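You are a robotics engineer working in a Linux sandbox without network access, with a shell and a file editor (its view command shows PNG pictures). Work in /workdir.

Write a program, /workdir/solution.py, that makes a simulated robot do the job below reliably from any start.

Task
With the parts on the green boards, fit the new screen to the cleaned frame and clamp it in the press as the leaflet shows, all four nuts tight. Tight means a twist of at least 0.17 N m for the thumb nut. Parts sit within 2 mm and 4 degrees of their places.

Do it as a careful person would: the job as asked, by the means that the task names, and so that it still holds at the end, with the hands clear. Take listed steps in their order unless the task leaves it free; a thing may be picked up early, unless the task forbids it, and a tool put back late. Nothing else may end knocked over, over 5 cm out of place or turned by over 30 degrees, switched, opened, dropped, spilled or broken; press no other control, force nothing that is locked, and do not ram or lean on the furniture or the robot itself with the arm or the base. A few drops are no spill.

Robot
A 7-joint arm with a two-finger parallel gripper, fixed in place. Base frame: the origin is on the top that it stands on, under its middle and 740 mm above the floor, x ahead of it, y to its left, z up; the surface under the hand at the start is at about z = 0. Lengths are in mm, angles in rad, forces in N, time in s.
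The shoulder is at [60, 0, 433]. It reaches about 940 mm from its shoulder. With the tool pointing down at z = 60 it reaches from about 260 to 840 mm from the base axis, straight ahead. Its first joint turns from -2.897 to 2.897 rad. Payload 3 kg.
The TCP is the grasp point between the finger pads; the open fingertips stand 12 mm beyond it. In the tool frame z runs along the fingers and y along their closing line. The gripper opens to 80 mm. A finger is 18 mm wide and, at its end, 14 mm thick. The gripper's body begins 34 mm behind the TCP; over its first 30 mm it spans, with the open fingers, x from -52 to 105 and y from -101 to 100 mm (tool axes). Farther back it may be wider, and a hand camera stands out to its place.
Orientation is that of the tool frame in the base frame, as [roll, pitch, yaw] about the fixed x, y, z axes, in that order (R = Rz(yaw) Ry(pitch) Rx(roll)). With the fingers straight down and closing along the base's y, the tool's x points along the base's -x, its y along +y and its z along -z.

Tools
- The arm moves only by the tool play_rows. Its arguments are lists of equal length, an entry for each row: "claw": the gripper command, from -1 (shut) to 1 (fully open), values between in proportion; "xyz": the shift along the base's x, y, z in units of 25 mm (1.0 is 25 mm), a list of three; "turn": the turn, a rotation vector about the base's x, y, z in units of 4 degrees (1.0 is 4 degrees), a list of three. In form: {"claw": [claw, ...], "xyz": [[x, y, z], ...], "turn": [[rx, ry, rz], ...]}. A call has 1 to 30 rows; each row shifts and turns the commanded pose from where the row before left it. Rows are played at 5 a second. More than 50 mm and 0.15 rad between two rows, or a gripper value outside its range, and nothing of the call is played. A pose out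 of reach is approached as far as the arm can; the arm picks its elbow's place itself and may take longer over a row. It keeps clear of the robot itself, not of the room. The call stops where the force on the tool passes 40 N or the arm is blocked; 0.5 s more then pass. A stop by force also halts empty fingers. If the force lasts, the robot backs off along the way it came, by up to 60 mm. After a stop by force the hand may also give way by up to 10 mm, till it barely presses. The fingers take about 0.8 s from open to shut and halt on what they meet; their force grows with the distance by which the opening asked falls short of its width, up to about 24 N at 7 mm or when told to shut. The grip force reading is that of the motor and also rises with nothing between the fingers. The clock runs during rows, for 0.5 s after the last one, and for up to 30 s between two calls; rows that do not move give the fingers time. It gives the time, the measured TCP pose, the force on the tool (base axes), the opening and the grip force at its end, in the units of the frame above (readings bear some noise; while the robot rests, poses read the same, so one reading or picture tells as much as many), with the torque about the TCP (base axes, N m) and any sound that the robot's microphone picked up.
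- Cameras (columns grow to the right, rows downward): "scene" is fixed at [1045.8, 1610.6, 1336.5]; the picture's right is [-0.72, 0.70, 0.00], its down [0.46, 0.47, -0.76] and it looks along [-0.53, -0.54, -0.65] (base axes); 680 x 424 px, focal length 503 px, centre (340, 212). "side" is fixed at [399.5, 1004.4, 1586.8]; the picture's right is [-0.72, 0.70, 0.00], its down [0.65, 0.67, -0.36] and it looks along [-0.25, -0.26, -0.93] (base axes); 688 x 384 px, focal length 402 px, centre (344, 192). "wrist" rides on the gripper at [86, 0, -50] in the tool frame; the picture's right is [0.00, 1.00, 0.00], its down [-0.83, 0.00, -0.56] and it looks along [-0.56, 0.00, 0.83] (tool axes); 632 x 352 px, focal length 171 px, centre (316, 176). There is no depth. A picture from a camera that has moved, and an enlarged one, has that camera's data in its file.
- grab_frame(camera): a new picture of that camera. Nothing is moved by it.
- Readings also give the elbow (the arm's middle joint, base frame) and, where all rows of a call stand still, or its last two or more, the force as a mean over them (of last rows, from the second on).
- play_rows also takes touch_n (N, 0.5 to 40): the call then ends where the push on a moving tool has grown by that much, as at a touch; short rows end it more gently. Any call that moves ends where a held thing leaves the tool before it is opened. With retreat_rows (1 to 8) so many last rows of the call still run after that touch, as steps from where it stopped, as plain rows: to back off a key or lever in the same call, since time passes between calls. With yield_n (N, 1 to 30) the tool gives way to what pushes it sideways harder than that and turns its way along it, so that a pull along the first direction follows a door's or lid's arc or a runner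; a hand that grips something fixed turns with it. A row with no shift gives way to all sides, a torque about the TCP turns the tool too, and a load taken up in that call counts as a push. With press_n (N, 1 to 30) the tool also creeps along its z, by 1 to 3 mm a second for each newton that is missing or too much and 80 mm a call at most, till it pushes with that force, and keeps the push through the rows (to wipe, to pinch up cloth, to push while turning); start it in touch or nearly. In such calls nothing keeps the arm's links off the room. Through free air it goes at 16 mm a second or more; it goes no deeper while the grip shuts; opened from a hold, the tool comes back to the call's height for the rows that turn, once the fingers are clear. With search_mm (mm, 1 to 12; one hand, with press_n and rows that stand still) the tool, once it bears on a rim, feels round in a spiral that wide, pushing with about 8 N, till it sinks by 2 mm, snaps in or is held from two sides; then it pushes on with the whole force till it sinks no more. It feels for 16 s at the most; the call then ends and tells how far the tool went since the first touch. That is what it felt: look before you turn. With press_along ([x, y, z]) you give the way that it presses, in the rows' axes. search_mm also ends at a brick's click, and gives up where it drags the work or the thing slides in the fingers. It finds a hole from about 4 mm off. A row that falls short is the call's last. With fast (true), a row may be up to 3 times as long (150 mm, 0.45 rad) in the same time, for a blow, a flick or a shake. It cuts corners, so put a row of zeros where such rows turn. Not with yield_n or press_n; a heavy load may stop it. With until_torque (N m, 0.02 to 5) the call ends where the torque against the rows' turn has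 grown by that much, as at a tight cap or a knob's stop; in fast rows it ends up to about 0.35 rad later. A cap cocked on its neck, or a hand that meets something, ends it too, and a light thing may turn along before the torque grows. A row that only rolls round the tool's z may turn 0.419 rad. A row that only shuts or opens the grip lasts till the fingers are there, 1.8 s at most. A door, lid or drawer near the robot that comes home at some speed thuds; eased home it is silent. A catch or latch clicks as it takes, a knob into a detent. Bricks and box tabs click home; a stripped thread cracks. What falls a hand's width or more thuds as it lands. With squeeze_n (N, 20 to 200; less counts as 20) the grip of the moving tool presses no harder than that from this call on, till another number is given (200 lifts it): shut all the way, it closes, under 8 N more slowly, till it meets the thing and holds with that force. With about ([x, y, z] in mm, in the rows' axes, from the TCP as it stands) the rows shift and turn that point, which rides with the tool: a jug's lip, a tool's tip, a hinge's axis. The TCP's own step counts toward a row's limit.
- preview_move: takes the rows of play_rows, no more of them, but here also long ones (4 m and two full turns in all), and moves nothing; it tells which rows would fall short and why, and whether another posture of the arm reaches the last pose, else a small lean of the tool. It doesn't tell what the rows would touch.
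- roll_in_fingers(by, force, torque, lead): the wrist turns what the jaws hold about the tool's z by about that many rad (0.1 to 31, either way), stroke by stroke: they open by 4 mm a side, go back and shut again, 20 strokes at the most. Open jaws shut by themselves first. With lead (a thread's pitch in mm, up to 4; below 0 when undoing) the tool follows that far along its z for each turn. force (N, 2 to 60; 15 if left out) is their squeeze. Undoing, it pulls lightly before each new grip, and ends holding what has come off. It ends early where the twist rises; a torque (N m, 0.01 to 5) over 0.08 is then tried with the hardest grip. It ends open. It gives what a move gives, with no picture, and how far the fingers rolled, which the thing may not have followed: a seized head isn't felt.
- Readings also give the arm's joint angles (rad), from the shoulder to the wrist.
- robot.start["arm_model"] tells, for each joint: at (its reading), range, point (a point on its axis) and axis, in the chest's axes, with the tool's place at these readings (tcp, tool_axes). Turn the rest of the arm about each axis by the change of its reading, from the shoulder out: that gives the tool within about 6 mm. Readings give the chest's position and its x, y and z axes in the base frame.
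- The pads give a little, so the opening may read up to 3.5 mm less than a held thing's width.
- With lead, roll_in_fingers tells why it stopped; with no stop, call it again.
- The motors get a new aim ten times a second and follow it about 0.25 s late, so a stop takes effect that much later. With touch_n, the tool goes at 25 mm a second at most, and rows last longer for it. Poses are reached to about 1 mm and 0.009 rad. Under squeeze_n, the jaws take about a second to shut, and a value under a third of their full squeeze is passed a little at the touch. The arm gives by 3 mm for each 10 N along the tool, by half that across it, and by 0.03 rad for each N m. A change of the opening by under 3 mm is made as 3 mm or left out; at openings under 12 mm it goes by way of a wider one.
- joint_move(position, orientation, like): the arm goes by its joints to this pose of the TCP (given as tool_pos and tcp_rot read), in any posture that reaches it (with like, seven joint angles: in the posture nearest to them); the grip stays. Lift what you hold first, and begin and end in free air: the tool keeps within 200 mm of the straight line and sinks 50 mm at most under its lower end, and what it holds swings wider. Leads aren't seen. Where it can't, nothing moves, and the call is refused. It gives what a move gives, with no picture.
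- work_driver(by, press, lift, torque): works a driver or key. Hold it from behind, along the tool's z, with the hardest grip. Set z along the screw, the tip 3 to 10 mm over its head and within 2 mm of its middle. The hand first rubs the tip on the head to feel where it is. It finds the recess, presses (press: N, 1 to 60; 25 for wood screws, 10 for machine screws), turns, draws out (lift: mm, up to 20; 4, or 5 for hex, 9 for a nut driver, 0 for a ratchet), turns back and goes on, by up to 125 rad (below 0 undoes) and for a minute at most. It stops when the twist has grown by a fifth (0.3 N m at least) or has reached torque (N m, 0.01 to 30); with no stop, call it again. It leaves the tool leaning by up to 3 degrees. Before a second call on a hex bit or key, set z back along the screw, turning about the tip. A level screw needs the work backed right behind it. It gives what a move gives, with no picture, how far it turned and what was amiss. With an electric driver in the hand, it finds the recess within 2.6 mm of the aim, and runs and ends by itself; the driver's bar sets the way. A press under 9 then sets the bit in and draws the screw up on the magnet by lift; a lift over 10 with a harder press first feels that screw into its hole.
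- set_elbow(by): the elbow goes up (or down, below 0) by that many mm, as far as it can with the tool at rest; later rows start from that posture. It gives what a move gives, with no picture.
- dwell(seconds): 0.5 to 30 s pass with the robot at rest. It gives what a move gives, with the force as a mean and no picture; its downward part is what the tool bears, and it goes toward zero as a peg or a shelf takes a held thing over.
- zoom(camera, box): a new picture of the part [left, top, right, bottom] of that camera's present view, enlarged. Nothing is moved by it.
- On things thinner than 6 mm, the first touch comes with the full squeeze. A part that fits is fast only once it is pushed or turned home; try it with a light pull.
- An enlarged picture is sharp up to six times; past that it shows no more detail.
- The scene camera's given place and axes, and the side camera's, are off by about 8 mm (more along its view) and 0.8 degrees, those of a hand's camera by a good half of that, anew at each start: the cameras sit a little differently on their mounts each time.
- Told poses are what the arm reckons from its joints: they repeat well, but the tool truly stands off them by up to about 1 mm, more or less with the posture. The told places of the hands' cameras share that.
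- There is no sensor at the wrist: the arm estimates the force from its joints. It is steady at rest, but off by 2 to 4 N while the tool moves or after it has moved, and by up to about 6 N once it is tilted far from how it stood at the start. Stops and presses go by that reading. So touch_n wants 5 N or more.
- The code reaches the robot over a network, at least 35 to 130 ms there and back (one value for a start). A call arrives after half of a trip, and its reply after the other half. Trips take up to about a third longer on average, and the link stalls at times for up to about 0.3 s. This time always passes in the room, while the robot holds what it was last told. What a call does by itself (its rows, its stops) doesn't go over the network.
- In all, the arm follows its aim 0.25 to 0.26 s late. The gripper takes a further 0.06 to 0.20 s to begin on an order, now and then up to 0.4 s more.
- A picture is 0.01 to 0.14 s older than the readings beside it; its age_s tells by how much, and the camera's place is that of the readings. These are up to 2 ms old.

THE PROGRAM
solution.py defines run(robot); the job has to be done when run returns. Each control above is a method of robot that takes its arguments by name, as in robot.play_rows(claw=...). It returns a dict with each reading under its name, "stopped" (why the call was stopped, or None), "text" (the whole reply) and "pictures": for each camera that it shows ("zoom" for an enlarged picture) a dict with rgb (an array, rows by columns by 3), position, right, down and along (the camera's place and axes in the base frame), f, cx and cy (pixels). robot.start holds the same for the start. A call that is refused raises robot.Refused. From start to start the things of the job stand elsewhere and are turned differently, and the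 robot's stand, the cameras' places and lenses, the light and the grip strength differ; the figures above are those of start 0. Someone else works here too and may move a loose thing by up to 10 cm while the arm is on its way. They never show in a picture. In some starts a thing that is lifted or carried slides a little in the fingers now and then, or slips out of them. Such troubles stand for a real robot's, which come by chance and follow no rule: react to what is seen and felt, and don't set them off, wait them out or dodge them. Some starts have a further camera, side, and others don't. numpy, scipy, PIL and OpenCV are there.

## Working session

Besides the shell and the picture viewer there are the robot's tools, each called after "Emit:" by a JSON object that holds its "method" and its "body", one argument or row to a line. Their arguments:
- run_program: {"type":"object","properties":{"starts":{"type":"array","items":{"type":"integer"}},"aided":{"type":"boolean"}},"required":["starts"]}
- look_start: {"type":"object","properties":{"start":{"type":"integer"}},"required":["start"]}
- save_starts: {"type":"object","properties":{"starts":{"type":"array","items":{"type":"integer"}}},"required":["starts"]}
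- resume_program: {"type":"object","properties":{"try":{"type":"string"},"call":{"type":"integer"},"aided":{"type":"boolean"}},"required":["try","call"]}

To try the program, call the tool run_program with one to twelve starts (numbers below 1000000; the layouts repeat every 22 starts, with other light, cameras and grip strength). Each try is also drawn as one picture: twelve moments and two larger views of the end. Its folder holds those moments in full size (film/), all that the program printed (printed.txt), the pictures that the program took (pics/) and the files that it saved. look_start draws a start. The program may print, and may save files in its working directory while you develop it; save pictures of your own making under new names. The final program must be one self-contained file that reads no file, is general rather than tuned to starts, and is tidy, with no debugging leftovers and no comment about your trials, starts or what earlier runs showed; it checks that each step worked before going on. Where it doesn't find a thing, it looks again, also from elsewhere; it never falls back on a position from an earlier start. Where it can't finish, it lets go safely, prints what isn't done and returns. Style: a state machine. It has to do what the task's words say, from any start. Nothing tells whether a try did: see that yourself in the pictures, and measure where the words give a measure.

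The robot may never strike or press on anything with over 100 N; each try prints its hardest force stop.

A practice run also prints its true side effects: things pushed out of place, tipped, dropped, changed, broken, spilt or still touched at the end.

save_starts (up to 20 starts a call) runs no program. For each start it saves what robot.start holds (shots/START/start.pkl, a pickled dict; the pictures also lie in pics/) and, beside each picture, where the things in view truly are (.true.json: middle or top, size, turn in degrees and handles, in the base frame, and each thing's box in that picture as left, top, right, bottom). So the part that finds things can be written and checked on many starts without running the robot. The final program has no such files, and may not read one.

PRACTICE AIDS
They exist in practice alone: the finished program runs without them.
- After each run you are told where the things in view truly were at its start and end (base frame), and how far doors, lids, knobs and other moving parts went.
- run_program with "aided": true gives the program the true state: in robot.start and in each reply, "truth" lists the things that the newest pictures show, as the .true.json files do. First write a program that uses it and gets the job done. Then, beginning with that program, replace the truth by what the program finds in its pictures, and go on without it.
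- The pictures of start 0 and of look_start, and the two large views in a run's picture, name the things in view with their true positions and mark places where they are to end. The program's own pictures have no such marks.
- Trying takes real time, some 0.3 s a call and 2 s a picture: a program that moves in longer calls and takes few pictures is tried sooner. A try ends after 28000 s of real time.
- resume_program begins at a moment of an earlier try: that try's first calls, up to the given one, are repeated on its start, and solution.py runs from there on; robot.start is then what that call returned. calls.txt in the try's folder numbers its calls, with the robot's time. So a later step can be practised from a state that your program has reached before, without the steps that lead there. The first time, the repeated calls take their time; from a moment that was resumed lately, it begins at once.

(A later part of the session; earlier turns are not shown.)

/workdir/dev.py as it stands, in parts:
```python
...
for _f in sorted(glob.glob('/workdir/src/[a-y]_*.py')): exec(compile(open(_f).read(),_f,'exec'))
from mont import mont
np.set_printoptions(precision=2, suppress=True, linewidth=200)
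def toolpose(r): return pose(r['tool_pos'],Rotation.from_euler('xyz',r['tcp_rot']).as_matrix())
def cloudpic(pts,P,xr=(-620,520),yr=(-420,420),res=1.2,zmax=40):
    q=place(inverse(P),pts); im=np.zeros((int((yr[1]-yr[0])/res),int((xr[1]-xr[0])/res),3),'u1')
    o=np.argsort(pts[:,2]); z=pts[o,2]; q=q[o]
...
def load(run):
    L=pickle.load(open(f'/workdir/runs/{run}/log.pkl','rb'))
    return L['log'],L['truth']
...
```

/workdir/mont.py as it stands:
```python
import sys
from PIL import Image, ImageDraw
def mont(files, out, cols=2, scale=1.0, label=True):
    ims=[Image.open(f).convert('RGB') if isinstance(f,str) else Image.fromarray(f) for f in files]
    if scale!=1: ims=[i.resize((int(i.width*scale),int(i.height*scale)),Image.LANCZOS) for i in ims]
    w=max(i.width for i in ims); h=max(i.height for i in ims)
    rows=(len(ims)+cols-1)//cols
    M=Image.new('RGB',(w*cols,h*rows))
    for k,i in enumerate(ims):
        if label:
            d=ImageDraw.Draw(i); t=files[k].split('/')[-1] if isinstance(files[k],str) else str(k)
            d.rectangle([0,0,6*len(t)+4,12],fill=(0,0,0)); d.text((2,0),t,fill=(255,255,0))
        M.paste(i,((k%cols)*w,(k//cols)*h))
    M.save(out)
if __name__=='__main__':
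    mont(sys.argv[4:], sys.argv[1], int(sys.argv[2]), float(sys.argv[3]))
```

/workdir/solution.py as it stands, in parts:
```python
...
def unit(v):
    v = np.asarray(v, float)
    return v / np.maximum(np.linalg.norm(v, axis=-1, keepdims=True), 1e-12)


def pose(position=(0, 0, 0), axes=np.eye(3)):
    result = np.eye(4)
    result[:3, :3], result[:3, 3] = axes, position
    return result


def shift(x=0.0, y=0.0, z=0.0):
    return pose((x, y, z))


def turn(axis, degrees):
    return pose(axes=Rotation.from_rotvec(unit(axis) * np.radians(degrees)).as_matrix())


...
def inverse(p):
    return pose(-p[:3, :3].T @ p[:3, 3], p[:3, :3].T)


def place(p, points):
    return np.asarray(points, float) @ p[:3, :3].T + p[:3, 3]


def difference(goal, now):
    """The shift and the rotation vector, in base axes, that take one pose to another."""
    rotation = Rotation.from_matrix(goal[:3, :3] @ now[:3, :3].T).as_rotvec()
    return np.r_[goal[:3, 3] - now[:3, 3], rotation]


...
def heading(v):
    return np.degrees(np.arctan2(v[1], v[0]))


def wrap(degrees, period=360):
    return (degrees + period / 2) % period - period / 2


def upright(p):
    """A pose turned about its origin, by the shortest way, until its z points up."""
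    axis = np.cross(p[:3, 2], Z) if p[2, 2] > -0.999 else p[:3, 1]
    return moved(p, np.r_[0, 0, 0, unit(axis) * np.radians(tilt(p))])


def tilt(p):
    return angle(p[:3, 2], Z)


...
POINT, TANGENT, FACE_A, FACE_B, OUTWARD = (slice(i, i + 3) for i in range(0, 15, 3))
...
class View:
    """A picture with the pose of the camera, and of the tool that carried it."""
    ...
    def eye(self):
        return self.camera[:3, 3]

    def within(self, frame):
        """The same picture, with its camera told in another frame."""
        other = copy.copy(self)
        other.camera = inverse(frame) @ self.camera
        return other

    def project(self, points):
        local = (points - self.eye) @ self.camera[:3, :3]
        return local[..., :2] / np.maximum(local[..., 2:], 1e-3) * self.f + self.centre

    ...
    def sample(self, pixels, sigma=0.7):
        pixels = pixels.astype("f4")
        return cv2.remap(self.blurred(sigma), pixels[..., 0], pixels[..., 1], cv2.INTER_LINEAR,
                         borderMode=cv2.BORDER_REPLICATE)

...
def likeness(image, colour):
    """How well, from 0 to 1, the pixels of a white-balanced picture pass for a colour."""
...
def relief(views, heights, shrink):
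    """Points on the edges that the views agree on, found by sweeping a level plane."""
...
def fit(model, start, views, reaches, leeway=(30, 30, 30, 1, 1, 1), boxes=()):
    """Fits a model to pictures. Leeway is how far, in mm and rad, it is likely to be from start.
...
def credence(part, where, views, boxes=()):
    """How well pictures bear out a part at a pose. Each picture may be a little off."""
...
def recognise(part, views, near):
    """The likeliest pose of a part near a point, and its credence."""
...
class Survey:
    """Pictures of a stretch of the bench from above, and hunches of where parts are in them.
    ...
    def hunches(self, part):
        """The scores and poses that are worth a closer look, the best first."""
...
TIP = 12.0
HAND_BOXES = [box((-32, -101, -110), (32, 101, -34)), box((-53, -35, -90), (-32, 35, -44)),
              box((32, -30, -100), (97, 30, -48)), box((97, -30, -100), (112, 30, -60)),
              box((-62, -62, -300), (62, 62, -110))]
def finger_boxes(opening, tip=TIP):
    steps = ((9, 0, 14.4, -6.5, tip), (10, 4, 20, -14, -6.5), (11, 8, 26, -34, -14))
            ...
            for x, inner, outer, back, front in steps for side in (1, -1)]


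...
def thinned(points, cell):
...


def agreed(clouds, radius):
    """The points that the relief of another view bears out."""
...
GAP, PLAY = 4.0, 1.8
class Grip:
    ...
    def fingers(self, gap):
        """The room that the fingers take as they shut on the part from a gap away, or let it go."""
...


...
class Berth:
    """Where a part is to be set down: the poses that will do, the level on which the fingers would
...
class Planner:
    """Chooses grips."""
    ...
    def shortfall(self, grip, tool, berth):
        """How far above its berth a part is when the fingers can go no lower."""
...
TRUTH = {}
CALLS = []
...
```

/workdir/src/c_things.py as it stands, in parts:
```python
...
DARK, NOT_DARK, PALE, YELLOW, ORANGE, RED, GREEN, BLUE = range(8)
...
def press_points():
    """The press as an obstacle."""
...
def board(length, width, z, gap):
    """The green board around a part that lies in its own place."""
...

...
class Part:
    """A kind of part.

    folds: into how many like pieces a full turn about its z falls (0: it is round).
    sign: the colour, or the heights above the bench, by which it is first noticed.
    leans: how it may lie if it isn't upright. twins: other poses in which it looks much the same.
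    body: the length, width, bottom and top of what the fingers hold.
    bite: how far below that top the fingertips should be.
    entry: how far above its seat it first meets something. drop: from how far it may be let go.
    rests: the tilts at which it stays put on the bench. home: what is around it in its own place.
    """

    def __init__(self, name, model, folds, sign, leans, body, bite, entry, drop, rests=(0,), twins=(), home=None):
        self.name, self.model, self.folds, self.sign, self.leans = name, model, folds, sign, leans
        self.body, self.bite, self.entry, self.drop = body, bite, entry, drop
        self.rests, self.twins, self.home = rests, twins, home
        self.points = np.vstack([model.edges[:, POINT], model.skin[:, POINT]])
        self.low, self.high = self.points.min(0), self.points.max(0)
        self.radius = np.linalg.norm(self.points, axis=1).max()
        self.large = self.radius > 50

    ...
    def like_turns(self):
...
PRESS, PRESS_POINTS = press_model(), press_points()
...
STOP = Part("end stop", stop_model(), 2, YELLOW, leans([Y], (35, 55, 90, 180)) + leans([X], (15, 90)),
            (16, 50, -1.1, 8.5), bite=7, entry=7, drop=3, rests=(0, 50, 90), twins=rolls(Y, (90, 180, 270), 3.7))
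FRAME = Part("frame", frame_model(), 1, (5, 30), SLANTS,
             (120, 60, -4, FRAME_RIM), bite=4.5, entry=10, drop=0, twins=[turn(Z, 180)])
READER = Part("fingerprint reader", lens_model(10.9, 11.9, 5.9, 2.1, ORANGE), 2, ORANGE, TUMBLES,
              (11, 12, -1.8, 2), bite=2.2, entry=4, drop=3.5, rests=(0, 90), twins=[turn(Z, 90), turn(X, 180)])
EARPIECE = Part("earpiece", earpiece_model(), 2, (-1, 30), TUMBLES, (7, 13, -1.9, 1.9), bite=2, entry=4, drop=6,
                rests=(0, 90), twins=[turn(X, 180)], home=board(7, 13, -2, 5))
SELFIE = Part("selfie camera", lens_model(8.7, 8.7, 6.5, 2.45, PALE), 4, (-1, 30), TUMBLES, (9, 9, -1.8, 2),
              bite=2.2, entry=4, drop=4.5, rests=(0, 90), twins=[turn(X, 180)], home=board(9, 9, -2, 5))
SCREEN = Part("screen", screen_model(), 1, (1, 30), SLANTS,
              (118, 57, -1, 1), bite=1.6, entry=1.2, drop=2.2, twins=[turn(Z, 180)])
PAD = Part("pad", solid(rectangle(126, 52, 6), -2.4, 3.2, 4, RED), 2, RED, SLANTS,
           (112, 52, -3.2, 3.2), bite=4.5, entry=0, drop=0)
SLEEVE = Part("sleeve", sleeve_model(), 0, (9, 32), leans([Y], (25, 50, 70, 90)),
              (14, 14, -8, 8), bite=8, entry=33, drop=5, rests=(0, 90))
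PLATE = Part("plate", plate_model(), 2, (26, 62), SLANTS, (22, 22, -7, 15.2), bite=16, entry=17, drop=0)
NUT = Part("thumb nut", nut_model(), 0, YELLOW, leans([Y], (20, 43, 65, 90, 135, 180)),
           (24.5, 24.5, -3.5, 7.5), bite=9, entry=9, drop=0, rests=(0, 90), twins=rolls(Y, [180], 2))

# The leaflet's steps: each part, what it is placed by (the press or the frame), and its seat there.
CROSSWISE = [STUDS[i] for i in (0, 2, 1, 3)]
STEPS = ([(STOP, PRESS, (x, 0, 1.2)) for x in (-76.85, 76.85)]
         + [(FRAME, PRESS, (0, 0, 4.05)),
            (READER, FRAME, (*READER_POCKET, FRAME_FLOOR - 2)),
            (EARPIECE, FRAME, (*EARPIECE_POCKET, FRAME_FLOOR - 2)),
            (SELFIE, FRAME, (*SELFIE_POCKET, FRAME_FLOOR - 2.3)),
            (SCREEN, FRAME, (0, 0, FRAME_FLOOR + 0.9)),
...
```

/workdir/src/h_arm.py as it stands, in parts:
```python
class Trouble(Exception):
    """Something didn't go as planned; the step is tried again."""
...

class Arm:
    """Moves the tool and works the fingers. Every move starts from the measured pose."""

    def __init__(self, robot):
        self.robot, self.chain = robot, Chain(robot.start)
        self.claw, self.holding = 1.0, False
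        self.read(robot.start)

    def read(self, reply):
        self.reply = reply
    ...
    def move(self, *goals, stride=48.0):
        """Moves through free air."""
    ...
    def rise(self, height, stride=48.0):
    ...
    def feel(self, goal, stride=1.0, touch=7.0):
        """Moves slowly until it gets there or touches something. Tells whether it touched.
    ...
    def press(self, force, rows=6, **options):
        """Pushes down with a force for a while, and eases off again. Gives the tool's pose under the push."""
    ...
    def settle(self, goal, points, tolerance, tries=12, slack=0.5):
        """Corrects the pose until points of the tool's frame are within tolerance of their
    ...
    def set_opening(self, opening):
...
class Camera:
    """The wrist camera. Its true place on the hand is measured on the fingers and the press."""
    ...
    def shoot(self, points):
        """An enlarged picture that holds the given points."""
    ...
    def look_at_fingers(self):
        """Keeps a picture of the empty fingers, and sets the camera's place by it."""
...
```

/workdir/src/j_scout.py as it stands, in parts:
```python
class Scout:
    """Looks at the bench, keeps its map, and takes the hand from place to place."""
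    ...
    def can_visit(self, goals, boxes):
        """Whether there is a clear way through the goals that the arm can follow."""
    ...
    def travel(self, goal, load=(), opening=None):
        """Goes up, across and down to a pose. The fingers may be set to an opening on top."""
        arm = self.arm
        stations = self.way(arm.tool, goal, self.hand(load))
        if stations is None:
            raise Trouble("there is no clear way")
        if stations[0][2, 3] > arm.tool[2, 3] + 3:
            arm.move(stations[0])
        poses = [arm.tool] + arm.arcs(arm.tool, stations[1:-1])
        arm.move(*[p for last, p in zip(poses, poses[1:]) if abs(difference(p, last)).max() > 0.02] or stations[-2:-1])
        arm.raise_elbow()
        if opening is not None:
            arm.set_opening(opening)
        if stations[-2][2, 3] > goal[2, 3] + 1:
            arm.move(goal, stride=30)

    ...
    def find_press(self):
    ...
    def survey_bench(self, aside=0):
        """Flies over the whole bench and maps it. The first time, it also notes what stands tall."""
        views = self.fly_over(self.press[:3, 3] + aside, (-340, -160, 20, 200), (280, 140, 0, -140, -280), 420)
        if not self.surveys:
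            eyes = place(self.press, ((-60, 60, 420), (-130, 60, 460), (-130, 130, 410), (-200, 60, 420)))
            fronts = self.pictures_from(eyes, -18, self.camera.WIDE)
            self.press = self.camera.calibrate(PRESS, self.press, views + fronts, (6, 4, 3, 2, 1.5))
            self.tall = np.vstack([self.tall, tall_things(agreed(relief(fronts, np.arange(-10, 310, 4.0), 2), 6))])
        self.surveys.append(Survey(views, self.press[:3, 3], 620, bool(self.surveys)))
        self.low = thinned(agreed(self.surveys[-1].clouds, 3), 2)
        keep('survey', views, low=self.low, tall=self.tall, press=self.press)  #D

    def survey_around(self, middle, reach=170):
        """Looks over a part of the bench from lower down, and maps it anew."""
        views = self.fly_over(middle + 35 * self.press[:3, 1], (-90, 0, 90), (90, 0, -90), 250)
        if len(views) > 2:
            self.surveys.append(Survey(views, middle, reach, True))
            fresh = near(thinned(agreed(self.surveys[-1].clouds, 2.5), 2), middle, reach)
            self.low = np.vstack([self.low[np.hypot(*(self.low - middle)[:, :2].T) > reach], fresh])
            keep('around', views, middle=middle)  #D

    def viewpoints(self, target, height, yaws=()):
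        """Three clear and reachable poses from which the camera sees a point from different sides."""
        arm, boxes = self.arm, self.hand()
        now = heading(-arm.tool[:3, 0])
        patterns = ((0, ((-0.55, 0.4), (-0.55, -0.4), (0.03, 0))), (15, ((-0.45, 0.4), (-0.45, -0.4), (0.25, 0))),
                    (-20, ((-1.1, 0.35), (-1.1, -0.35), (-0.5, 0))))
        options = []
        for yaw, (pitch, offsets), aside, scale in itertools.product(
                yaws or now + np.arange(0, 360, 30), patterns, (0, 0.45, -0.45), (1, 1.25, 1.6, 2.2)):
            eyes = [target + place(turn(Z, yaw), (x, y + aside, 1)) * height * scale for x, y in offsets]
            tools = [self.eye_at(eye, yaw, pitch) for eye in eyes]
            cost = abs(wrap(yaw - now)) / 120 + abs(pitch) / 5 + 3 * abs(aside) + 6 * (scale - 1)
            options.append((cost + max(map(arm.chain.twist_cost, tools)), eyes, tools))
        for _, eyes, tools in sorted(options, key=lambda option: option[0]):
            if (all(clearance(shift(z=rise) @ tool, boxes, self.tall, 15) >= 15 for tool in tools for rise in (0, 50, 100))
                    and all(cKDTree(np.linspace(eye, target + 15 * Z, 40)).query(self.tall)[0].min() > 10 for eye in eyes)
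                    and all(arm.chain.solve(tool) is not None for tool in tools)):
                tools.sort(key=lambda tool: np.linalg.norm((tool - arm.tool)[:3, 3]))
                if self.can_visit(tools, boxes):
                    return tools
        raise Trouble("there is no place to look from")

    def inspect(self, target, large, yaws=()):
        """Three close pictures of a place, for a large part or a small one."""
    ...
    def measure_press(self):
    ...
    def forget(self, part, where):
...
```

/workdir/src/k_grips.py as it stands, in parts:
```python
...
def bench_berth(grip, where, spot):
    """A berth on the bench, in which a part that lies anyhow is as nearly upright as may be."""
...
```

View /workdir/start0/pics/000_scene.png

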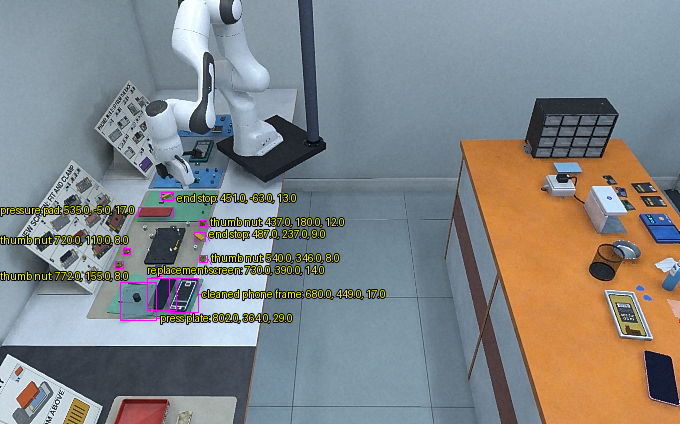

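```bash
cd /workdir && python3 truthtab.py; ls v | head -50; tail -30 runs/022_start5/printed.txt; ls runs/022_start5
```

```text
0 h45 c(600,185): fra(244,130) sto(-43,117,z9) sto(-280,-70,z13,T90) pla(270,-16) scr(237,53) sle(15,117) sle(-94,-106) sle(-115,58) sle(-46,-67) nut(32,-137) nut(101,-142) nut(72,157) nut(-118,112,z12,T90)
1 h45 c(628,294): fra(187,191) sto(20,221,z9) sto(-284,-34,z14) rea(-287,-80,z7) pla(135,7) scr(198,114) sle(-242,-186) sle(-131,212) sle(-13,178) sle(-150,114,z13) nut(-7,98) nut(-38,-118) nut(-299,202) nut(-239,-281)
2 h90 c(292,400): fra(280,77) sto(29,-82,z9) sto(-273,-20,z14) rea(-378,-39,z7) pla(328,-55) scr(276,-1) sle(-90,93) sle(-321,85,z13) sle(-38,-111) sle(-84,-126) nut(141,-113) nut(-274,-229) nut(-34,110)
3 h90 c(294,505): pla(-398,-46) gla(-420,-121) fra(218,183) sto(-297,-108,z14) sto(-303,-21,z14) rea(-222,31,z7) boa(-390,24) lea(20,-285) boa(242,86) pla(290,33) scr(237,107) sle(112,-153) sle(37,-104) nut(-42,-117) nut(28,154) nut(-241,-261) nut(-99,-85) boa(-232,-16)
4 h45 c(494,150): gla(-420,-121) fra(294,109) sto(-24,-116,z9) sto(-261,-125,z14) rea(-116,-58,z2) lea(29,-277) boa(270,12) pla(350,-49,T9) scr(276,33,T9) sle(-8,129) sle(-109,87) sle(-171,75,z13) nut(99,-117) nut(-131,15,z10,T43) nut(-100,-123) nut(-140,200) boa(-232,-17)
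5 h45 c(494,150): fra(282,92) sto(-89,94,z9) sto(-248,-115,z14,T3) lea(20,-285) boa(261,-5) pla(265,-36) scr(265,16) sle(-266,4,z13) sle(-238,-50,z13) sle(-70,-84) sle(5,-133) nut(-103,293) nut(-325,89,z13) nut(-29,178) nut(-116,186) boa(-232,-17)
6 h45 c(600,256): fra(246,166) sto(-283,-183,z9) sto(-46,-115,z9) rea(-189,159,z2) lea(20,-285) boa(250,66) pla(258,38) scr(249,88) sle(-49,187) sle(-336,112,T90) sle(-119,114) sle(-120,-123) nut(37,116) nut(-82,114) nut(-230,215) nut(-133,202) boa(-232,-17)
7 h45 c(565,291): fra(253,114) sto(-116,-47,z8,T90) sto(-271,-257,z9) lea(24,-270) boa(246,15) pla(154,-24,T2) scr(249,36) sle(-232,-76,z13) sle(-278,42,z13) sle(-343,64,T90) nut(105,149) nut(-41,-139) nut(-58,163) nut(-223,172) boa(-232,-16)
8 h90 c(294,505): pla(-420,-14) fra(234,71) sto(-85,82,z9) sto(-257,-23,z14) rea(-409,-89,z7) boa(-414,56) lea(20,-285) boa(231,-28) pla(275,-87) scr(232,-6) sle(105,25,T90) nut(29,78) nut(22,-100) nut(-55,-108) boa(-232,-16)
9 h45 c(530,185): fra(234,176) sto(-274,3,z14) sto(-5,-131,z9) rea(-81,-46,z14) pla(227,44) scr(234,99) sle(-336,-131,T90) sle(-165,222) sle(-242,-236) sle(63,145) nut(63,-128) nut(-96,91) nut(-36,78) nut(-203,61,z13) boa(-232,-16)
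10 h90 c(244,555): fra(228,67) sto(-256,-240,z9) sto(-174,201,z9) boa(-390,24) lea(20,-285) boa(227,-33) pla(158,-59,T2) scr(227,-11,T2) sle(-22,231) sle(-60,87) sle(-108,153) sle(-41,-96) nut(-240,-131,z13) nut(49,-139) nut(-243,-34,z13) nut(-295,-32,z13) boa(-232,-16)
11 h45 c(565,220): gla(-434,-117) fra(177,180) sto(3,-84,z9) sto(-268,-212,z9) rea(-390,-29,z11,T54) lea(20,-284) boa(203,84) pla(300,23,T6) scr(197,105) sle(-53,-90) sle(-109,143) sle(-34,-152) nut(-80,235) nut(-63,107) nut(-82,295) nut(-87,-139)
12 h45 c(565,291): fra(263,95) sto(-157,23,z14) sto(-220,-224,z9) rea(-242,-55,z7) lea(43,-277) boa(248,-4) pla(269,-38) scr(251,18) sle(-8,119) sle(-86,-134) sle(-102,117) sle(-246,259) nut(-34,214) nut(55,102) nut(-41,-121) nut(-301,13,z13) boa(-232,-16)
13 h90 c(294,605): pla(-398,-46) gla(-420,-121) fra(169,184) sto(-247,42,z14) sto(-23,79,z9) rea(31,101,z2) boa(-390,24) lea(9,-275) boa(218,96) pla(202,77,T2) scr(207,116,T2) sle(-15,-114) sle(-319,-192) sle(-324,29,z13) sle(-201,60,z13) nut(-244,-264) nut(-139,119,z13) nut(-34,194) nut(-275,163) boa(-232,-16)
14 h45 c(553,299): fra(239,190) sto(-53,65,z9) sto(-308,-38,z14) rea(-275,222,z2) pla(292,47) scr(249,112) sle(-116,261) sle(-191,69,z13) sle(-213,258) sle(92,-81) nut(-240,-35,z13) nut(-286,-126,z13) nut(-86,166) nut(81,-134) boa(-229,-14)
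15 h45 c(565,150): fra(282,94) spe(-378,99) sto(-250,-86,z16) sto(-81,-128,z9) rea(-280,-70,z7) lea(-1,-280) boa(268,-5) pla(31,104,T5) scr(272,17) sle(-294,170) sle(-167,193) sle(-300,17,z13) sle(69,-91) nut(-285,-153,z13) nut(-264,84,z13) nut(33,-140) nut(-99,203) boa(-232,-16)
16 h90 c(305,504): pla(-406,-17) gla(-419,-94) fra(287,166) sto(-92,-67,z8,T90) sto(-158,54,z14) rea(-376,-57,z7) boa(-407,54) lea(21,-274) boa(265,69) pla(-15,118,T6) scr(270,90) sle(-85,-119) sle(53,-128) sle(-196,59,z13) sle(-156,124,z13) nut(-277,-150,z13) nut(-36,-60) nut(-105,267) nut(-151,173) boa(-234,-17)
17 h90 c(303,501): pla(-394,-37) fra(231,173) spe(-374,108) sto(-251,44,z14) sto(-292,-142,z14) rea(59,-58,z2) boa(-386,33) lea(24,-276) boa(251,75) pla(302,12) scr(247,97) sle(23,166) sle(-137,222) sle(-11,-99) sle(94,-125) nut(-204,177) nut(-60,159) nut(39,-120) nut(-55,-97) boa(-232,-15)
18 h45 c(545,228): fra(207,90) sto(-300,15,z14) sto(-273,83,z14) rea(-181,128,z5,T37) lea(53,-286) boa(246,-2) pla(319,12,T8) scr(238,19,T8) sle(60,68) sle(67,134) sle(-63,68) sle(-89,-94) nut(-58,111) nut(-2,-142) nut(-147,22,z13) nut(-110,211) boa(-229,-14)
19 h-45 c(220,-565): pla(-398,-46) fra(273,102) spe(-377,99) sto(-239,202,z9) sto(-179,51,z14) rea(-345,167,z2) lea(69,-272) boa(270,2) pla(273,-31) scr(271,24) sle(121,157) sle(-68,90) sle(-35,84) sle(-144,67,z13) nut(-225,-226) nut(-82,311) nut(-42,-90) nut(-106,19) boa(-232,-15)
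a.png
b.png
c.png
fr.png
m.png
nut.png
pad.png
pl.png
s0.png
s1.png
s2.png
s3.png
s4.png
s5.png
sc.png
sl.png
small.png
stop.png
  at False [-0.55  0.9  -0.62] [-0.4  0.5  1. ]
  shut 12.8 40.5 [ 0.  -0.1 -0.2] ['finger_force: 40.5']
  up 12.8 [ 0.6 -0.3  0. ] []
  above [-0.07 -0.16 34.21  0.23 -0.15 -0.22]
  down True [-0.02 -0.61 -0.09  0.01  0.11  0.18] [0.1 0.5 0.2]
  open 17.8 [ 0.   0.6 -0.1] ['finger_force: 0.1']
stop sleeve call 146
  seen [ 0.33 -0.24  0.5 ] 0.74 0.0
  grip 0.04 14 [-0. -0. 12.] lean 0 seat yaw 83 short 0.5 0.4s
  at False [-0.11  0.57 -0.  ] [ 0.5 -0.2 -0.4]
  shut 12.4 41.3 [ 0.5 -0.3 -0.2] ['finger_force: 41.3']
  up 12.4 [-0.2  0.   0.4] []
  above [-0.42  0.04 34.41  0.19  0.    0.17]
  down False [ 0.16 -0.22 -0.09 -0.11 -0.38  0.28] [-0.1 -1.3  3.3]
  open 17.2 [ 0.  -1.3  3.2] ['finger_force: 0.1']
[([49.0, 29.3, 20.7], 163, 77), ([-52.9, 40.5, 7.7], -129, 0), ([-52.1, -42.2, 7.7], 138, 0), ([51.8, -41.5, 7.7], 153, 0)]
press plate call 187
  seen [ 0.39  0.16 -0.48] 0.6 0.0
  grip 0.06 22 [ 0.  -0.  11.2] lean 0 seat yaw -33 short 0.0 0.2s
  pre [ 0.35  0.21 -0.  ] -0.14769163437321126 0.52
  at False [-0.29  0.26  0.12] [0.3 0.4 0.5]
  shut 21.4 41.0 [0.5 0.9 1.5] ['finger_force: 41.0']
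  up 21.4 [ 0.3  0.  -1.8] []
  inhand [-0.28 -0.04 -0.03  0.44 -0.47 -0.05] 0.3 0.41
  inhand [-0.24 -0.19 -0.02 -0.19  0.33 -0.15] 0.38 0.46
  above [-0.23  0.11 18.83 -0.01 -0.31 -0.01]
  down True [-0.12  0.53 14.93 -0.04 -0.15  0.22] [ 0.2  1.3 -1. ]
  push [ 0.15  0.39 11.53 -0.38  0.28  0.11] [-3.9 -1.8  8.4] ['finger_force: 40.5']
  open 26.4 [-1.   0.7  0.1] ['finger_force: 0.0']
  check [ 0.7   0.05  1.23 -0.23  0.52 -0.06] 0.2 truth [([-1.9, -0.5, 37.7], 0, 6)]
calls.txt
film
film.png
log.pkl
pics
printed.txt
solution.py
state.pkl
```

```bash
cd /workdir && cat > src/l_finder.py <<'EOF'


# ----------------------------------------------------------------------------------------------
# Finding loose parts, and checking fitted ones.
# ----------------------------------------------------------------------------------------------

class Finder:
    """Follows leads to loose parts, and looks anew when the leads run out."""

    LIKELY, CREDIBLE, CERTAIN = 0.45, 0.3, 0.48

    def __init__(self, scout):
        self.scout = scout
        self.left = []
        self.lost = []
        self.searched = []

    def leads(self, part):
        """The hunches that haven't been followed up since they were had, the best first."""
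        fitted = [where[:3, 3] for other, where in self.scout.fitted if other is part]
        result = []
        for age, survey in enumerate(self.scout.surveys):
            stale = fitted + [point for other, point, since in self.searched if other is part and since > age]
            result += [(score, where) for score, where in survey.hunches(part)
                       if all(np.hypot(*(where[:3, 3] - point)[:2]) > 4 + 0.5 * part.radius for point in stale)]
        return sorted(result, key=lambda lead: -lead[0])

    def known_points(self, but=None):
        """Points of the loose parts that have been seen or set down, but for one at a pose."""
        things = [(part, where) for part in KINDS for score, where in self.leads(part) if score > self.LIKELY]
        things = [place(where, part.points) for part, where in things + self.left
                  if but is None or np.hypot(*(where - but)[:2, 3]) > 8]
        return np.vstack([np.zeros((0, 3))] + things)

    def lose(self, part, point):
        """Notes that a part is astray somewhere near a point."""
        self.lost.append((part, point * (1, 1, 0)))

    def examine(self, part, point):
        """Looks closely for a part near a point. Gives its pose and the points around it, or None."""
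        self.searched.append((part, point, len(self.scout.surveys)))
        yaws = ()
        for needed in (self.CERTAIN, self.CREDIBLE):
            views = self.scout.inspect(point, part.large, yaws)
            where, belief = recognise(part, views, point)
            say('examine', part.name, point, '->', where[:3, 3], 'tilt %.0f belief %.2f' % (tilt(where), belief), truth_of(part, where))  #D
            keep('look ' + part.name, views, where=where, point=point)  #D
            if belief < 0.7 * self.CREDIBLE or self.foreign(part, where, views):
                return None
            if belief >= needed:
                self.searched.append((part, where[:3, 3], len(self.scout.surveys)))
                return where, thinned(agreed(relief(views, np.arange(-4, 50, 1.0), 2), 1.5), 1.5)
            point, yaws = where[:3, 3], heading(-self.scout.arm.tool[:3, 0]) + np.arange(60, 301, 30)
        return None

    def foreign(self, part, where, views):
        """Whether what was seen is fitted already, or a look-alike that lies on a blue board."""
        if any(other is part and np.linalg.norm((where - seat)[:3, 3]) < 6 for other, seat in self.scout.fitted):
            return True
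        if part.home is None:
            return False
        around = place(where, part.home.skin[:, POINT])[None]
        return np.mean([likeness(view.sample(view.project(around)), BLUE).mean() for view in views]) > 0.5

    def find(self, part):
        """The pose of a loose part of a kind and the points around it."""
        scout, misses = self.scout, 0
        for _ in range(16):
            left = next((i for i, (other, _) in enumerate(self.left) if other is part), None)
            lost = next((i for i, (other, _) in enumerate(self.lost) if other is part), None)
            if left is not None:
                score, where = 1.0, self.left.pop(left)[1]
            elif lost is not None:
                scout.survey_around(self.lost.pop(lost)[1])
                continue
            else:
                score, where = next(iter(self.leads(part)), (0.0, None))
                say('leads', part.name, [round(float(s), 2) for s, _ in self.leads(part)[:7]])  #D
            if where is None or (score < self.LIKELY and misses >= 3):
                scout.survey_bench(45 * place(turn(Z, 100 * len(scout.surveys)), X))
                misses = 0
                continue
            try:
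                sighting = self.examine(part, where[:3, 3])
            except OutOfReach:
                sighting = None
            if sighting is not None:
                return sighting
            if score > self.LIKELY and not misses:
                self.lose(part, where[:3, 3])
            misses += 1
        raise Trouble(f"no {part.name} is to be found")

    def measure(self, part, seat):
        """The pose of a part that should be in its seat, and whether it is."""
        views = self.scout.inspect(seat[:3, 3], part.large)
        model, boxes = SEATED.get(part, part.model), []
        where, _ = fit(model, seat, views, (2, 1.5, 1, 0.8, 0.6), (3, 3, 3, 0.1, 0.1, 0.1), boxes)
        belief = credence(part, where, views, boxes)
        error = difference(inverse(seat) @ where, np.eye(4))
        say('check', part.name, error * S6, 'belief %.2f' % belief, truth_of(part, seat))  #D
        keep('check ' + part.name, views, where=where, seat=seat)  #D
        turned = np.degrees(np.linalg.norm(error[3:6 if part.folds else 5]))
        return where, belief > 0.2 and np.hypot(*error[:2]) < 2 and abs(error[2]) < 1.6 and turned < (3 if part.large else 8)
EOF
cat > src/m_hands.py <<'EOF'


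# ----------------------------------------------------------------------------------------------
# Handling parts.
# ----------------------------------------------------------------------------------------------

class Hands:
    """Takes parts up, sets them down, and screws nuts on."""

    SEEN_TIP = 9.2

    def __init__(self, scout, planner):
        self.scout, self.planner, self.arm, self.camera = scout, planner, scout.arm, scout.camera

    def still_there(self, part, where):
        """Whether a picture from the hand's present place shows a part where it was seen."""
        view = self.camera.shoot(place(where, 1.3 * part.points))
        boxes = [(self.arm.tool @ middle, half) for middle, half in finger_boxes(self.arm.opening, self.SEEN_TIP)]
        seen, _ = fit(part.model, where, [view], (2, 1.5, 1, 0.8, 0.6), (3, 3, 0.05, 0.002, 0.002, 0.05), boxes)
        belief = credence(part, seen, [view], boxes)
        say('  pre', difference(seen, where)[[0, 1, 5]] * (1, 1, 57.3), 'belief %.2f' % belief, truth_of(part, where))  #D
        keep('pre ' + part.name, [view], where=seen)  #D
        return belief > 0.2 and np.linalg.norm((seen - where)[:3, 3]) < 2.2

    def take(self, grip, where):
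        """Goes down over a part that lies between the open fingers' ways, and shuts on it."""
        arm, tool = self.arm, where @ grip.hold
        depth = TIP - place(inverse(grip.hold), grip.part.points)[:, 2].min()
        tips = [(x, 0, TIP) for x in (-9, 9)]
        above = tool @ shift(z=-min(depth, 2 * grip.part.bite) - 2.5)
        arm.move(above)
        arm.settle(above, tips, grip.gap / 5, 4, 1)
        if not arm.feel(tool, 1.5):
            arm.settle(tool, tips, 0.7, 4, 0.3)
        short = place(inverse(arm.tool), tool[:3, 3])[2]
        say('  at', place(inverse(tool), arm.tool[:3, 3]), arm.force)  #D
        if short > 0.45 * grip.part.bite:
            raise Trouble(f"the fingers didn't get down beside the {grip.part.name}")
        arm.set_opening(0)
        say('  shut', arm.opening, arm.force)  #D
        if not -4.5 < arm.opening - grip.width < 1.5 or arm.opening < 4:
            raise Trouble(f"the fingers didn't shut on the {grip.part.name}")
        offset = place(inverse(tool), arm.tool[:3, 3]) * (1, 0, 1)
        grip.hold, arm.holding = grip.hold @ shift(*offset), True

    def regard(self, grip):
        """Measures how the part sits in the fingers."""
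        part, where = grip.part, inverse(grip.hold)
        view = self.camera.shoot(place(self.arm.tool @ where, 1.5 * part.points))
        sight = unit(where[:3, 3] - self.camera.mount[:3, 3])
        frame = turn(Y, np.degrees(np.arctan2(sight[0], sight[2])))
        boxes = [(inverse(frame) @ middle, half) for middle, half in finger_boxes(self.arm.opening, self.SEEN_TIP)]
        local, start = view.within(self.arm.tool @ frame), inverse(frame) @ where
        reaches = (2, 1.5, 1, 0.8, 0.6, 0.4)
        seen, _ = fit(part.model, start, [local], reaches, (1, 0.5, 0.15, 0.01, 0.03, 0.01), boxes)
        belief = credence(part, seen, [local], boxes)
        loose, _ = fit(part.model, seen, [local], reaches, (3, 0.5, 3, 0.01, 0.2, 0.01), boxes)  #D
        say('  hand', difference(frame @ seen, where) * S6, 'belief %.2f' % belief, 'loose', (difference(frame @ loose, where) * S6)[[0, 2, 4]], truth_of(part, self.arm.tool @ where))  #D
        keep('hand ' + part.name, [view], where=self.arm.tool @ frame @ seen, hold=grip.hold, opening=self.arm.opening, mount=self.camera.mount)  #D
        if belief < 0.15:
            raise Trouble(f"the {part.name} has shifted in the fingers")
        grip.hold = inverse(frame @ seen)

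    def height(self, grip, goal):
        """How far the held part is above a pose."""
        return (self.arm.tool @ inverse(grip.hold) - goal)[2, 3]

    def aim(self, grip, goal, height):
        """Brings the held part exactly over a pose."""
        part = grip.part
        ends = place(inverse(grip.hold), [part.low, np.r_[part.high[:2], part.low[2]]])
        self.arm.settle(shift(z=height) @ goal @ grip.hold, ends, 0.3)

    def set_down(self, grip, goal):
        """Carries the part to a place on the bench and lowers it until it lands."""
        self.scout.travel(shift(z=8) @ goal @ grip.hold, grip.load())
        self.arm.feel(shift(z=-2) @ goal @ grip.hold, 1.0, 6.0)
        say('  down %.1f' % self.height(grip, goal), self.arm.force)  #D

    def insert(self, grip, seat, berth):
        """Carries the part to its seat and lowers it as far as the fingers can go."""
        arm, part = self.arm, grip.part
        self.scout.travel(shift(z=part.entry + 7) @ seat @ grip.hold, grip.load())
        for _ in range(3):
            self.regard(grip)
            least = 0 if part is not NUT else part.entry - 2
            least = max(least, min(self.planner.shortfall(grip, seat @ grip.hold, berth), part.drop))
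            self.aim(grip, seat, max(part.entry, least) + 1.5)
            say('  above', difference(inverse(seat) @ arm.tool @ inverse(grip.hold), np.eye(4)) * S6, 'least %.1f' % least)  #D
            touched = arm.feel(shift(z=least - 1) @ seat @ grip.hold, 1.5 if part.entry > 12 else 0.7, 6.0)
            say('  down', touched, difference(inverse(seat) @ arm.tool @ inverse(grip.hold), np.eye(4)) * S6, arm.force)  #D
            if self.height(grip, seat) > least + 1.3:
                arm.press(10, 10, search_mm=2.5)
                say('  search', difference(inverse(seat) @ arm.tool @ inverse(grip.hold), np.eye(4)) * S6, arm.force)  #D
            if self.height(grip, seat) < least + 1.5:
                if part is STOP:
                    arm.press(15)
                return
            arm.rise(part.entry + 7 - self.height(grip, seat), 15)
        raise Trouble(f"the {part.name} doesn't go into its place")

    def let_go(self):
        arm = self.arm
        arm.set_opening(arm.opening + 2 * PLAY + 1.5)
        arm.move(arm.tool @ shift(z=-15), stride=8)

    def screw_down(self, seat):
        """Turns the nut between the fingers until it is tight."""
        arm = self.arm
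        arm.holding = False
        for _ in range(5):
            arm.read(arm.robot.roll_in_fingers(by=31, force=15, torque=0.25, lead=1.0))
            say('  roll', place(inverse(seat), arm.tool[:3, 3]), arm.opening, arm.reply['text'].split('\n')[-4:])  #D
            if 'twist' in arm.reply['text']:
                break
        arm.claw = arm.opening / 40 - 1
        arm.move(arm.tool @ shift(z=-15), stride=8)
EOF
cat > src/z_run.py <<'EOF'


# ----------------------------------------------------------------------------------------------
# The job, as a state machine. Each state is a method that gives the next one, or None at the end.
# ----------------------------------------------------------------------------------------------

class Job:
    TRIES = 8

    def __init__(self, robot):
        self.arm = Arm(robot)
        self.camera = Camera(self.arm)
        self.scout = Scout(self.arm, self.camera)
        self.finder, self.planner = Finder(self.scout), Planner(self.scout)
        self.hands = Hands(self.scout, self.planner)
        self.in_the_way = None
        self.part = self.seat = self.where = self.points = self.grip = self.goal = None
        self.direct, self.barred, self.tries = False, [], 0

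    def run(self, state):
        while state is not None:
            try:
                state = state()
            except (Trouble, self.arm.robot.Refused) as trouble:
                print(f"Trouble: {trouble}")
                say('  in state', state.__name__)  #D
                state = self.after(trouble)

    def after(self, trouble):
        """The state that deals with a trouble."""
        self.tries += 1
        if isinstance(trouble, Dropped):
            self.finder.lose(self.part, self.arm.tool[:3, 3])
        if self.tries > self.TRIES:
            return self.give_up
        return self.put_aside if self.arm.holding else self.back_off

    def map_bench(self):
        scout = self.scout
        self.camera.look_at_fingers()
        scout.find_press()
        scout.survey_bench()
        scout.measure_press()
        say('press', scout.press[:3, 3], heading(scout.press[:3, 0]))  #D
        self.in_the_way = [PLATE]
        return self.next_step

    def next_step(self):
        fitted = self.scout.fitted
        self.barred, self.tries = [], 0
        snapshot(self)  #D
        if self.in_the_way:
            self.part, self.seat = self.in_the_way[0], None
        elif len(fitted) < len(STEPS):
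            self.part, anchor, position = STEPS[len(fitted)]
            base = self.scout.press if anchor is PRESS else next(where for part, where in fitted if part is anchor)
            self.seat = base @ shift(*position)
        else:
            return self.finish
        say('STEP', len(fitted), self.part.name, 'park' if self.seat is None else '')  #D
        return self.locate

    def locate(self):
        self.where, points = self.finder.find(self.part)
        self.points = np.vstack([points, self.scout.low, self.finder.known_points(but=self.where)])
        return self.plan_aside if self.seat is None or tilt(self.where) > 20 else self.plan_direct

    def seat_berth(self):
        floor = self.seat[2, 3] + self.part.floor
        return Berth([(0, self.seat @ like) for like in self.part.like_turns()], floor, self.scout.press_points(), self.part.drop)

    def choose(self, berths):
        """Picks a grip and a goal that the arm can go to. Tells whether there is one."""
        barred = list(self.barred)
        for _ in range(3):
            choice = self.planner.choose(self.part, self.where, self.points, berths, barred)
            if choice is None:
                return False
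            self.grip, self.goal = choice
            tools = [self.where @ self.grip.hold, shift(z=5) @ self.goal @ self.grip.hold]
            if self.scout.can_visit(tools, HAND_BOXES):
                return True
            say('  cannot visit')  #D
            barred.append(tools[0])
        return False

    def plan_direct(self):
        berth = self.seat_berth()
        self.direct = self.choose(lambda grip: berth)
        return self.pick if self.direct else self.plan_aside

    def free_spots(self, wish):
        """A few free places on the bench for the part in hand, well apart."""
        spots = []
        for spot in self.scout.free_spots(max(self.part.radius + 3, 40), wish, self.finder.known_points()):
            if len(spots) < 4 and all(np.linalg.norm(spot - other) > 70 for other in spots):
                spots.append(spot)
        return spots

    def plan_aside(self):
        self.direct = False
        for spot in self.free_spots(self.where[:3, 3]):
            if self.choose(lambda grip: bench_berth(grip, self.where, spot)):
                say('  spot', place(inverse(self.scout.press), spot), 'tilt %.0f' % tilt(self.goal))  #D
                return self.pick
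        raise Trouble(f"there is no way to take hold of the {self.part.name}")

    def pick(self):
        part, grip, tool = self.part, self.grip, self.where @ self.grip.hold
        self.finder.left.append((part, self.where))
        self.scout.travel(tool @ shift(z=-25), opening=grip.width + 2 * grip.gap)
        if not self.hands.still_there(part, self.where):
            raise Trouble(f"the {part.name} isn't where it was")
        self.barred.append(tool)
        self.hands.take(grip, self.where)
        self.barred.pop()
        self.finder.left.pop()
        self.scout.forget(part, self.where)
        self.arm.rise(25, 10)
        return self.insert if self.direct else self.set_aside

    def set_aside(self):
        self.hands.set_down(self.grip, self.goal)
        self.hands.let_go()
        self.finder.left.append((self.part, self.goal))
        if self.seat is not None:
            self.tries += 1
            return self.locate if self.tries <= self.TRIES else self.give_up
        self.in_the_way.pop(0)
        if self.part.large:
            self.scout.survey_around(self.where[:3, 3])
        return self.next_step

    def put_aside(self):
        """Finds a place on the bench for a part that couldn't be fitted."""
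        self.arm.rise(20, 10)
        spots = self.free_spots(self.arm.tool[:3, 3])
        if not spots:
            return self.give_up
        held = self.arm.tool @ inverse(self.grip.hold)
        lying = pose(axes=(upright(held) if tilt(held) < 30 else held)[:3, :3])
        self.goal = shift(*spots[0][:2], -place(lying, self.part.points)[:, 2].min()) @ lying
        return self.set_aside

    def insert(self):
        self.hands.insert(self.grip, self.goal, self.seat_berth())
        if self.part is NUT:
            self.hands.screw_down(self.goal)
        else:
            self.hands.let_go()
        return self.check

    def check(self):
        where, seated = self.finder.measure(self.part, self.goal)
        if not seated:
            self.finder.left.append((self.part, where))
            raise Trouble(f"the {self.part.name} isn't seated")
        self.scout.fitted.append((self.part, upright(where) if self.part is FRAME else self.goal))
        return self.next_step

    def back_off(self):
        """Frees the fingers and goes up, to try again."""
        arm = self.arm
        if arm.claw == -1:
            arm.set_opening(arm.opening + 8)
        arm.move(arm.tool @ shift(z=-20), stride=10)
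        return self.map_bench if self.in_the_way is None else self.locate

    def finish(self):
        self.arm.rise(60)
        print("The screen is fitted and clamped.")

    def give_up(self):
        self.arm.set_opening(self.arm.opening + 8)
        self.arm.rise(60)
        print("Not done:", ", ".join(part.name for part, _, _ in STEPS[len(self.scout.fitted):]))


def run(robot):
    job = Job(robot)
    job.run(job.map_bench)
EOF
python3 - <<'EOF'
import re
p='/workdir/src/c_things.py'; s=open(p).read()
s=s.replace("""    entry: how far above its seat it first meets something. drop: from how far it may be let go.
""","""    entry: how far above its seat it first meets something. drop: from how far it may be let go.
    floor: the height, from its seated middle, of what the fingertips would land on.
""")
s=s.replace("bite, entry, drop, rests=(0,), twins=(), home=None):","bite, entry, drop, floor,\n                 rests=(0,), twins=(), home=None):")
s=s.replace("self.body, self.bite, self.entry, self.drop = body, bite, entry, drop","self.body, self.bite, self.entry, self.drop, self.floor = body, bite, entry, drop, floor")
s=s.replace("bite=7, entry=7, drop=3,","bite=7, entry=7, drop=3, floor=-1.2,")
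s=s.replace("bite=4.5, entry=10, drop=0,","bite=4.5, entry=10, drop=0, floor=-4,")
s=s.replace("bite=2.2, entry=4, drop=3.5,","bite=2.2, entry=4, drop=3.5, floor=2,")
s=s.replace("bite=2, entry=4, drop=6,","bite=2, entry=4, drop=6, floor=2,")
s=s.replace("bite=2.2, entry=4, drop=4.5,","bite=2.2, entry=4, drop=4.5, floor=2.3,")
s=s.replace("bite=1.6, entry=1.2, drop=2.2,","bite=1.6, entry=1.2, drop=2.2, floor=0.25,")
s=s.replace("bite=4.5, entry=0, drop=0)","bite=4.5, entry=0, drop=0, floor=-3.4)")
s=s.replace("bite=8, entry=33, drop=5,","bite=8, entry=33, drop=5, floor=-8,")
s=s.replace("bite=16, entry=17, drop=0)","bite=16, entry=17, drop=0, floor=-7)")
s=s.replace("bite=9, entry=9, drop=0,","bite=9, entry=9, drop=0, floor=-7.5,")
s=s.replace("\n# The leaflet's steps","KINDS = (STOP, FRAME, READER, EARPIECE, SELFIE, SCREEN, PAD, SLEEVE, PLATE, NUT)\nSEATED = {}\n\n# The leaflet's steps")
open(p,'w').write(s)
p='/workdir/src/h_arm.py'; s=open(p).read()
s=s.replace('''class Arm:
''','''class OutOfReach(Trouble):
    """There is no clear way to a place."""


class Arm:
''')
open(p,'w').write(s)
p='/workdir/src/j_scout.py'; s=open(p).read()
s=s.replace('raise Trouble("there is no clear way")','raise OutOfReach("there is no clear way")').replace('raise Trouble("there is no place to look from")','raise OutOfReach("there is no place to look from")')
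s=s.replace("keep('survey', views, low=self.low, tall=self.tall, press=self.press)  #D","keep('survey', views, low=self.low, tall=self.tall, press=self.press, args=(self.press[:3, 3], 620, len(self.surveys) > 1)); say('survey', len(views))  #D")
s=s.replace("keep('around', views, middle=middle)  #D","keep('around', views, args=(middle, reach, True)); say('around', middle, len(views))  #D")
open(p,'w').write(s)
EOF
cat > devtail.py <<'EOF'


# ---- development only
import pickle, time, traceback, sys, io
np.set_printoptions(precision=1, suppress=True, linewidth=200, floatmode='fixed')
LOG = []; TRUTH = {}; CALLS = []; SNAPS = []; NOW = []; SAID = []; SPY = None
S6 = np.array([1, 1, 1, 57.3, 57.3, 57.3])
NAMES={'end stop':STOP,'cleaned phone frame':FRAME,'fingerprint reader':READER,'earpiece':EARPIECE,'selfie camera':SELFIE,'replacement screen':SCREEN,'pressure pad':PAD,'stop sleeve':SLEEVE,'press plate':PLATE,'thumb nut':NUT}
PN={p.name:p for p in KINDS}
def pack(v): return dict(rgb=v.raw, f=v.f, centre=v.centre, camera=v.camera, tool=v.tool, white=v.white)
def unpack(d): return View(dict(rgb=d['rgb'],f=d['f'],cx=d['centre'][0]+.5,cy=d['centre'][1]+.5),d['camera'],d['tool'],d['white'])
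_vi = View.__init__
def _init(self, picture, camera, tool=None, white=(1., 1., 1.)):
    _vi(self, picture, camera, tool, white); self.raw = picture['rgb']; self.white = white
View.__init__ = _init
def keep(tag, views=(), **k): LOG.append(dict(tag=tag, views=[pack(v) for v in views], call=SPY.n, truth=list(NOW), **k))
def say(*a):
    b = io.StringIO(); _print(*a, file=b); SAID.append(f'{SPY.n:4d} L{len(LOG):<3d} ' + b.getvalue())
_print = print
def print(*a): say('>>', *a); _print(SPY.n, *a)
def truth_of(part, where):
    T = [t for t in NOW if NAMES.get(t['name']) is part]
    if not T: return ''
    t = min(T, key=lambda t: np.linalg.norm(t['centre'] - where[:3, 3]))
    return 'T%s t%d y%d' % (str(t['centre'] - where[:3, 3]).replace(' ', ','), t['tilt'], wrap(t['yaw'] - heading(where[:3, 0]), 360 / (part.folds or 360)))
class Spy:
    def __init__(s, robot, n=0): s.r = robot; s.start = robot.start; s.Refused = robot.Refused; s.n = n; s.note(robot.start); s.fix()
    def fix(s):
        if 'wrist' not in s.start.get('pictures', {}): s.start = {**s.start, 'pictures': s.grab_frame(camera='wrist')['pictures']}
    def note(s, r):
        T = r.get('truth', [])
        T = T if isinstance(T, list) else T['things']
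        if T: NOW[:] = T
        for t in T: TRUTH[(t['name'], tuple(t['centre']))] = t
    def __getattr__(s, name):
        def call(**k):
            r = getattr(s.r, name)(**k); s.n += 1; s.note(r)
            CALLS.append((s.n, name, {a: b for a, b in k.items() if a not in ('xyz', 'turn', 'claw')}, len(k.get('claw', ())), r.get('text')))
            if r.get('stopped') and 'touch_n' not in k and 'until_torque' not in k: say('  STOP', name, r['stopped'][:150])
            for l in (r.get('text') or '').split('\n'):
                if 'sound' in l.lower() or 'heard' in l.lower(): say('  SOUND', l[:150])
            return r
        return call
def snapshot(job):
    sc, f = job.scout, job.finder
    nm = lambda rows: [(r[0].name,) + tuple(r[1:]) for r in rows]
    SNAPS.append(dict(call=SPY.n, claw=job.arm.claw, press=sc.press, mount=job.camera.mount, white=job.camera.white, tall=sc.tall, low=sc.low, fitted=nm(sc.fitted),
        left=nm(f.left), lost=nm(f.lost), searched=nm(f.searched), way=[p.name for p in job.in_the_way], ranked=[{p.name: r for p, r in s.ranked.items()} for s in sc.surveys],
        surveys=[i for i, e in enumerate(LOG) if e['tag'] in ('survey', 'around')]))
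def restore(job, run, call):
    L = pickle.load(open(f'/workdir/runs/{run}/log.pkl', 'rb')); st = [s for s in L['snaps'] if s['call'] <= call][-1]; sc, f = job.scout, job.finder
    un = lambda rows: [(PN[r[0]],) + tuple(r[1:]) for r in rows]
    job.arm.claw = st['claw']; sc.press, sc.tall, sc.low, sc.fitted = st['press'], st['tall'], st['low'], un(st['fitted']); job.camera.mount, job.camera.white = st['mount'], st['white']
    f.left, f.lost, f.searched = un(st['left']), un(st['lost']), un(st['searched']); job.in_the_way = [PN[n] for n in st['way']]
    for i, r in zip(st['surveys'], st['ranked']):
        e = L['log'][i]; LOG.append(e); s = Survey([unpack(d) for d in e['views']], *e['args']); s.ranked = {PN[n]: v for n, v in r.items()}; sc.surveys.append(s)
def save():
    with open('log.pkl', 'wb') as f: pickle.dump(dict(log=LOG, calls=CALLS, truth=list(TRUTH.values()), snaps=SNAPS), f)
    with open('said.txt', 'w') as f: f.write(''.join(SAID))
RESUME = None
def first(job): return job.next_step
def run(robot):
    global SPY
    t0 = time.process_time(); SPY = Spy(robot, RESUME[1] if RESUME else 0)
    try:
        job = Job(SPY)
        if RESUME: restore(job, *RESUME)
        job.run(first(job) if RESUME else job.map_bench)
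    except Exception:
        say(traceback.format_exc()); _print(traceback.format_exc()[-600:])
    _print('calls', SPY.n, 'cpu %.0f' % (time.process_time() - t0), 't', job.arm.reply['t']); save()
EOF
cat > build.sh <<'EOF'
#!/bin/bash
# build.sh [final | file...]
cd /workdir
if [ "$1" = final ]; then cat src/[a-z]_*.py | grep -v '#D$' > solution.py; else cat src/[a-z]_*.py devtail.py "$@" > solution.py; fi
python3 -m py_compile solution.py && wc -l solution.py
EOF
python3 - <<'EOF'
p='/workdir/dev.py'; s=open(p).read()
s=s.replace("from mont import mont","from mont import mont\nsay=print\ndef keep(*a,**k): pass\ndef truth_of(*a): return ''\nS6=np.array([1,1,1,57.3,57.3,57.3]); PN={p.name:p for p in KINDS}")
open(p,'w').write(s)
EOF
mkdir -p old && mv t[0-9]*.py old/ ; ./build.sh; python3 -m pyflakes solution.py 2>&1 | head; df -h /workdir | tail -1; du -sh runs
```

```text
2001 solution.py
python3.13: No module named pyflakes
/dev/vda        252G  3.1G   79G   4% /
1.3G	runs
```

```bash
cd /workdir && ls src && ./build.sh && python3 -c "
import importlib.util,sys
sp=importlib.util.spec_from_file_location('s','solution.py'); m=importlib.util.module_from_spec(sp); sp.loader.exec_module(m); print('ok', [ (p.name,p.floor) for p in m.KINDS])"
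```

```text
a_geometry.py
b_models.py
c_things.py
d_vision.py
e_fitting.py
f_recognition.py
g_hand.py
h_arm.py
i_bench.py
j_scout.py
k_grips.py
l_finder.py
m_hands.py
z_run.py
2001 solution.py
ok [('end stop', -1.2), ('frame', -4), ('fingerprint reader', 2), ('earpiece', 2), ('selfie camera', 2.3), ('screen', 0.25), ('pad', -3.4), ('sleeve', -8), ('plate', -7), ('thumb nut', -7.5)]
```

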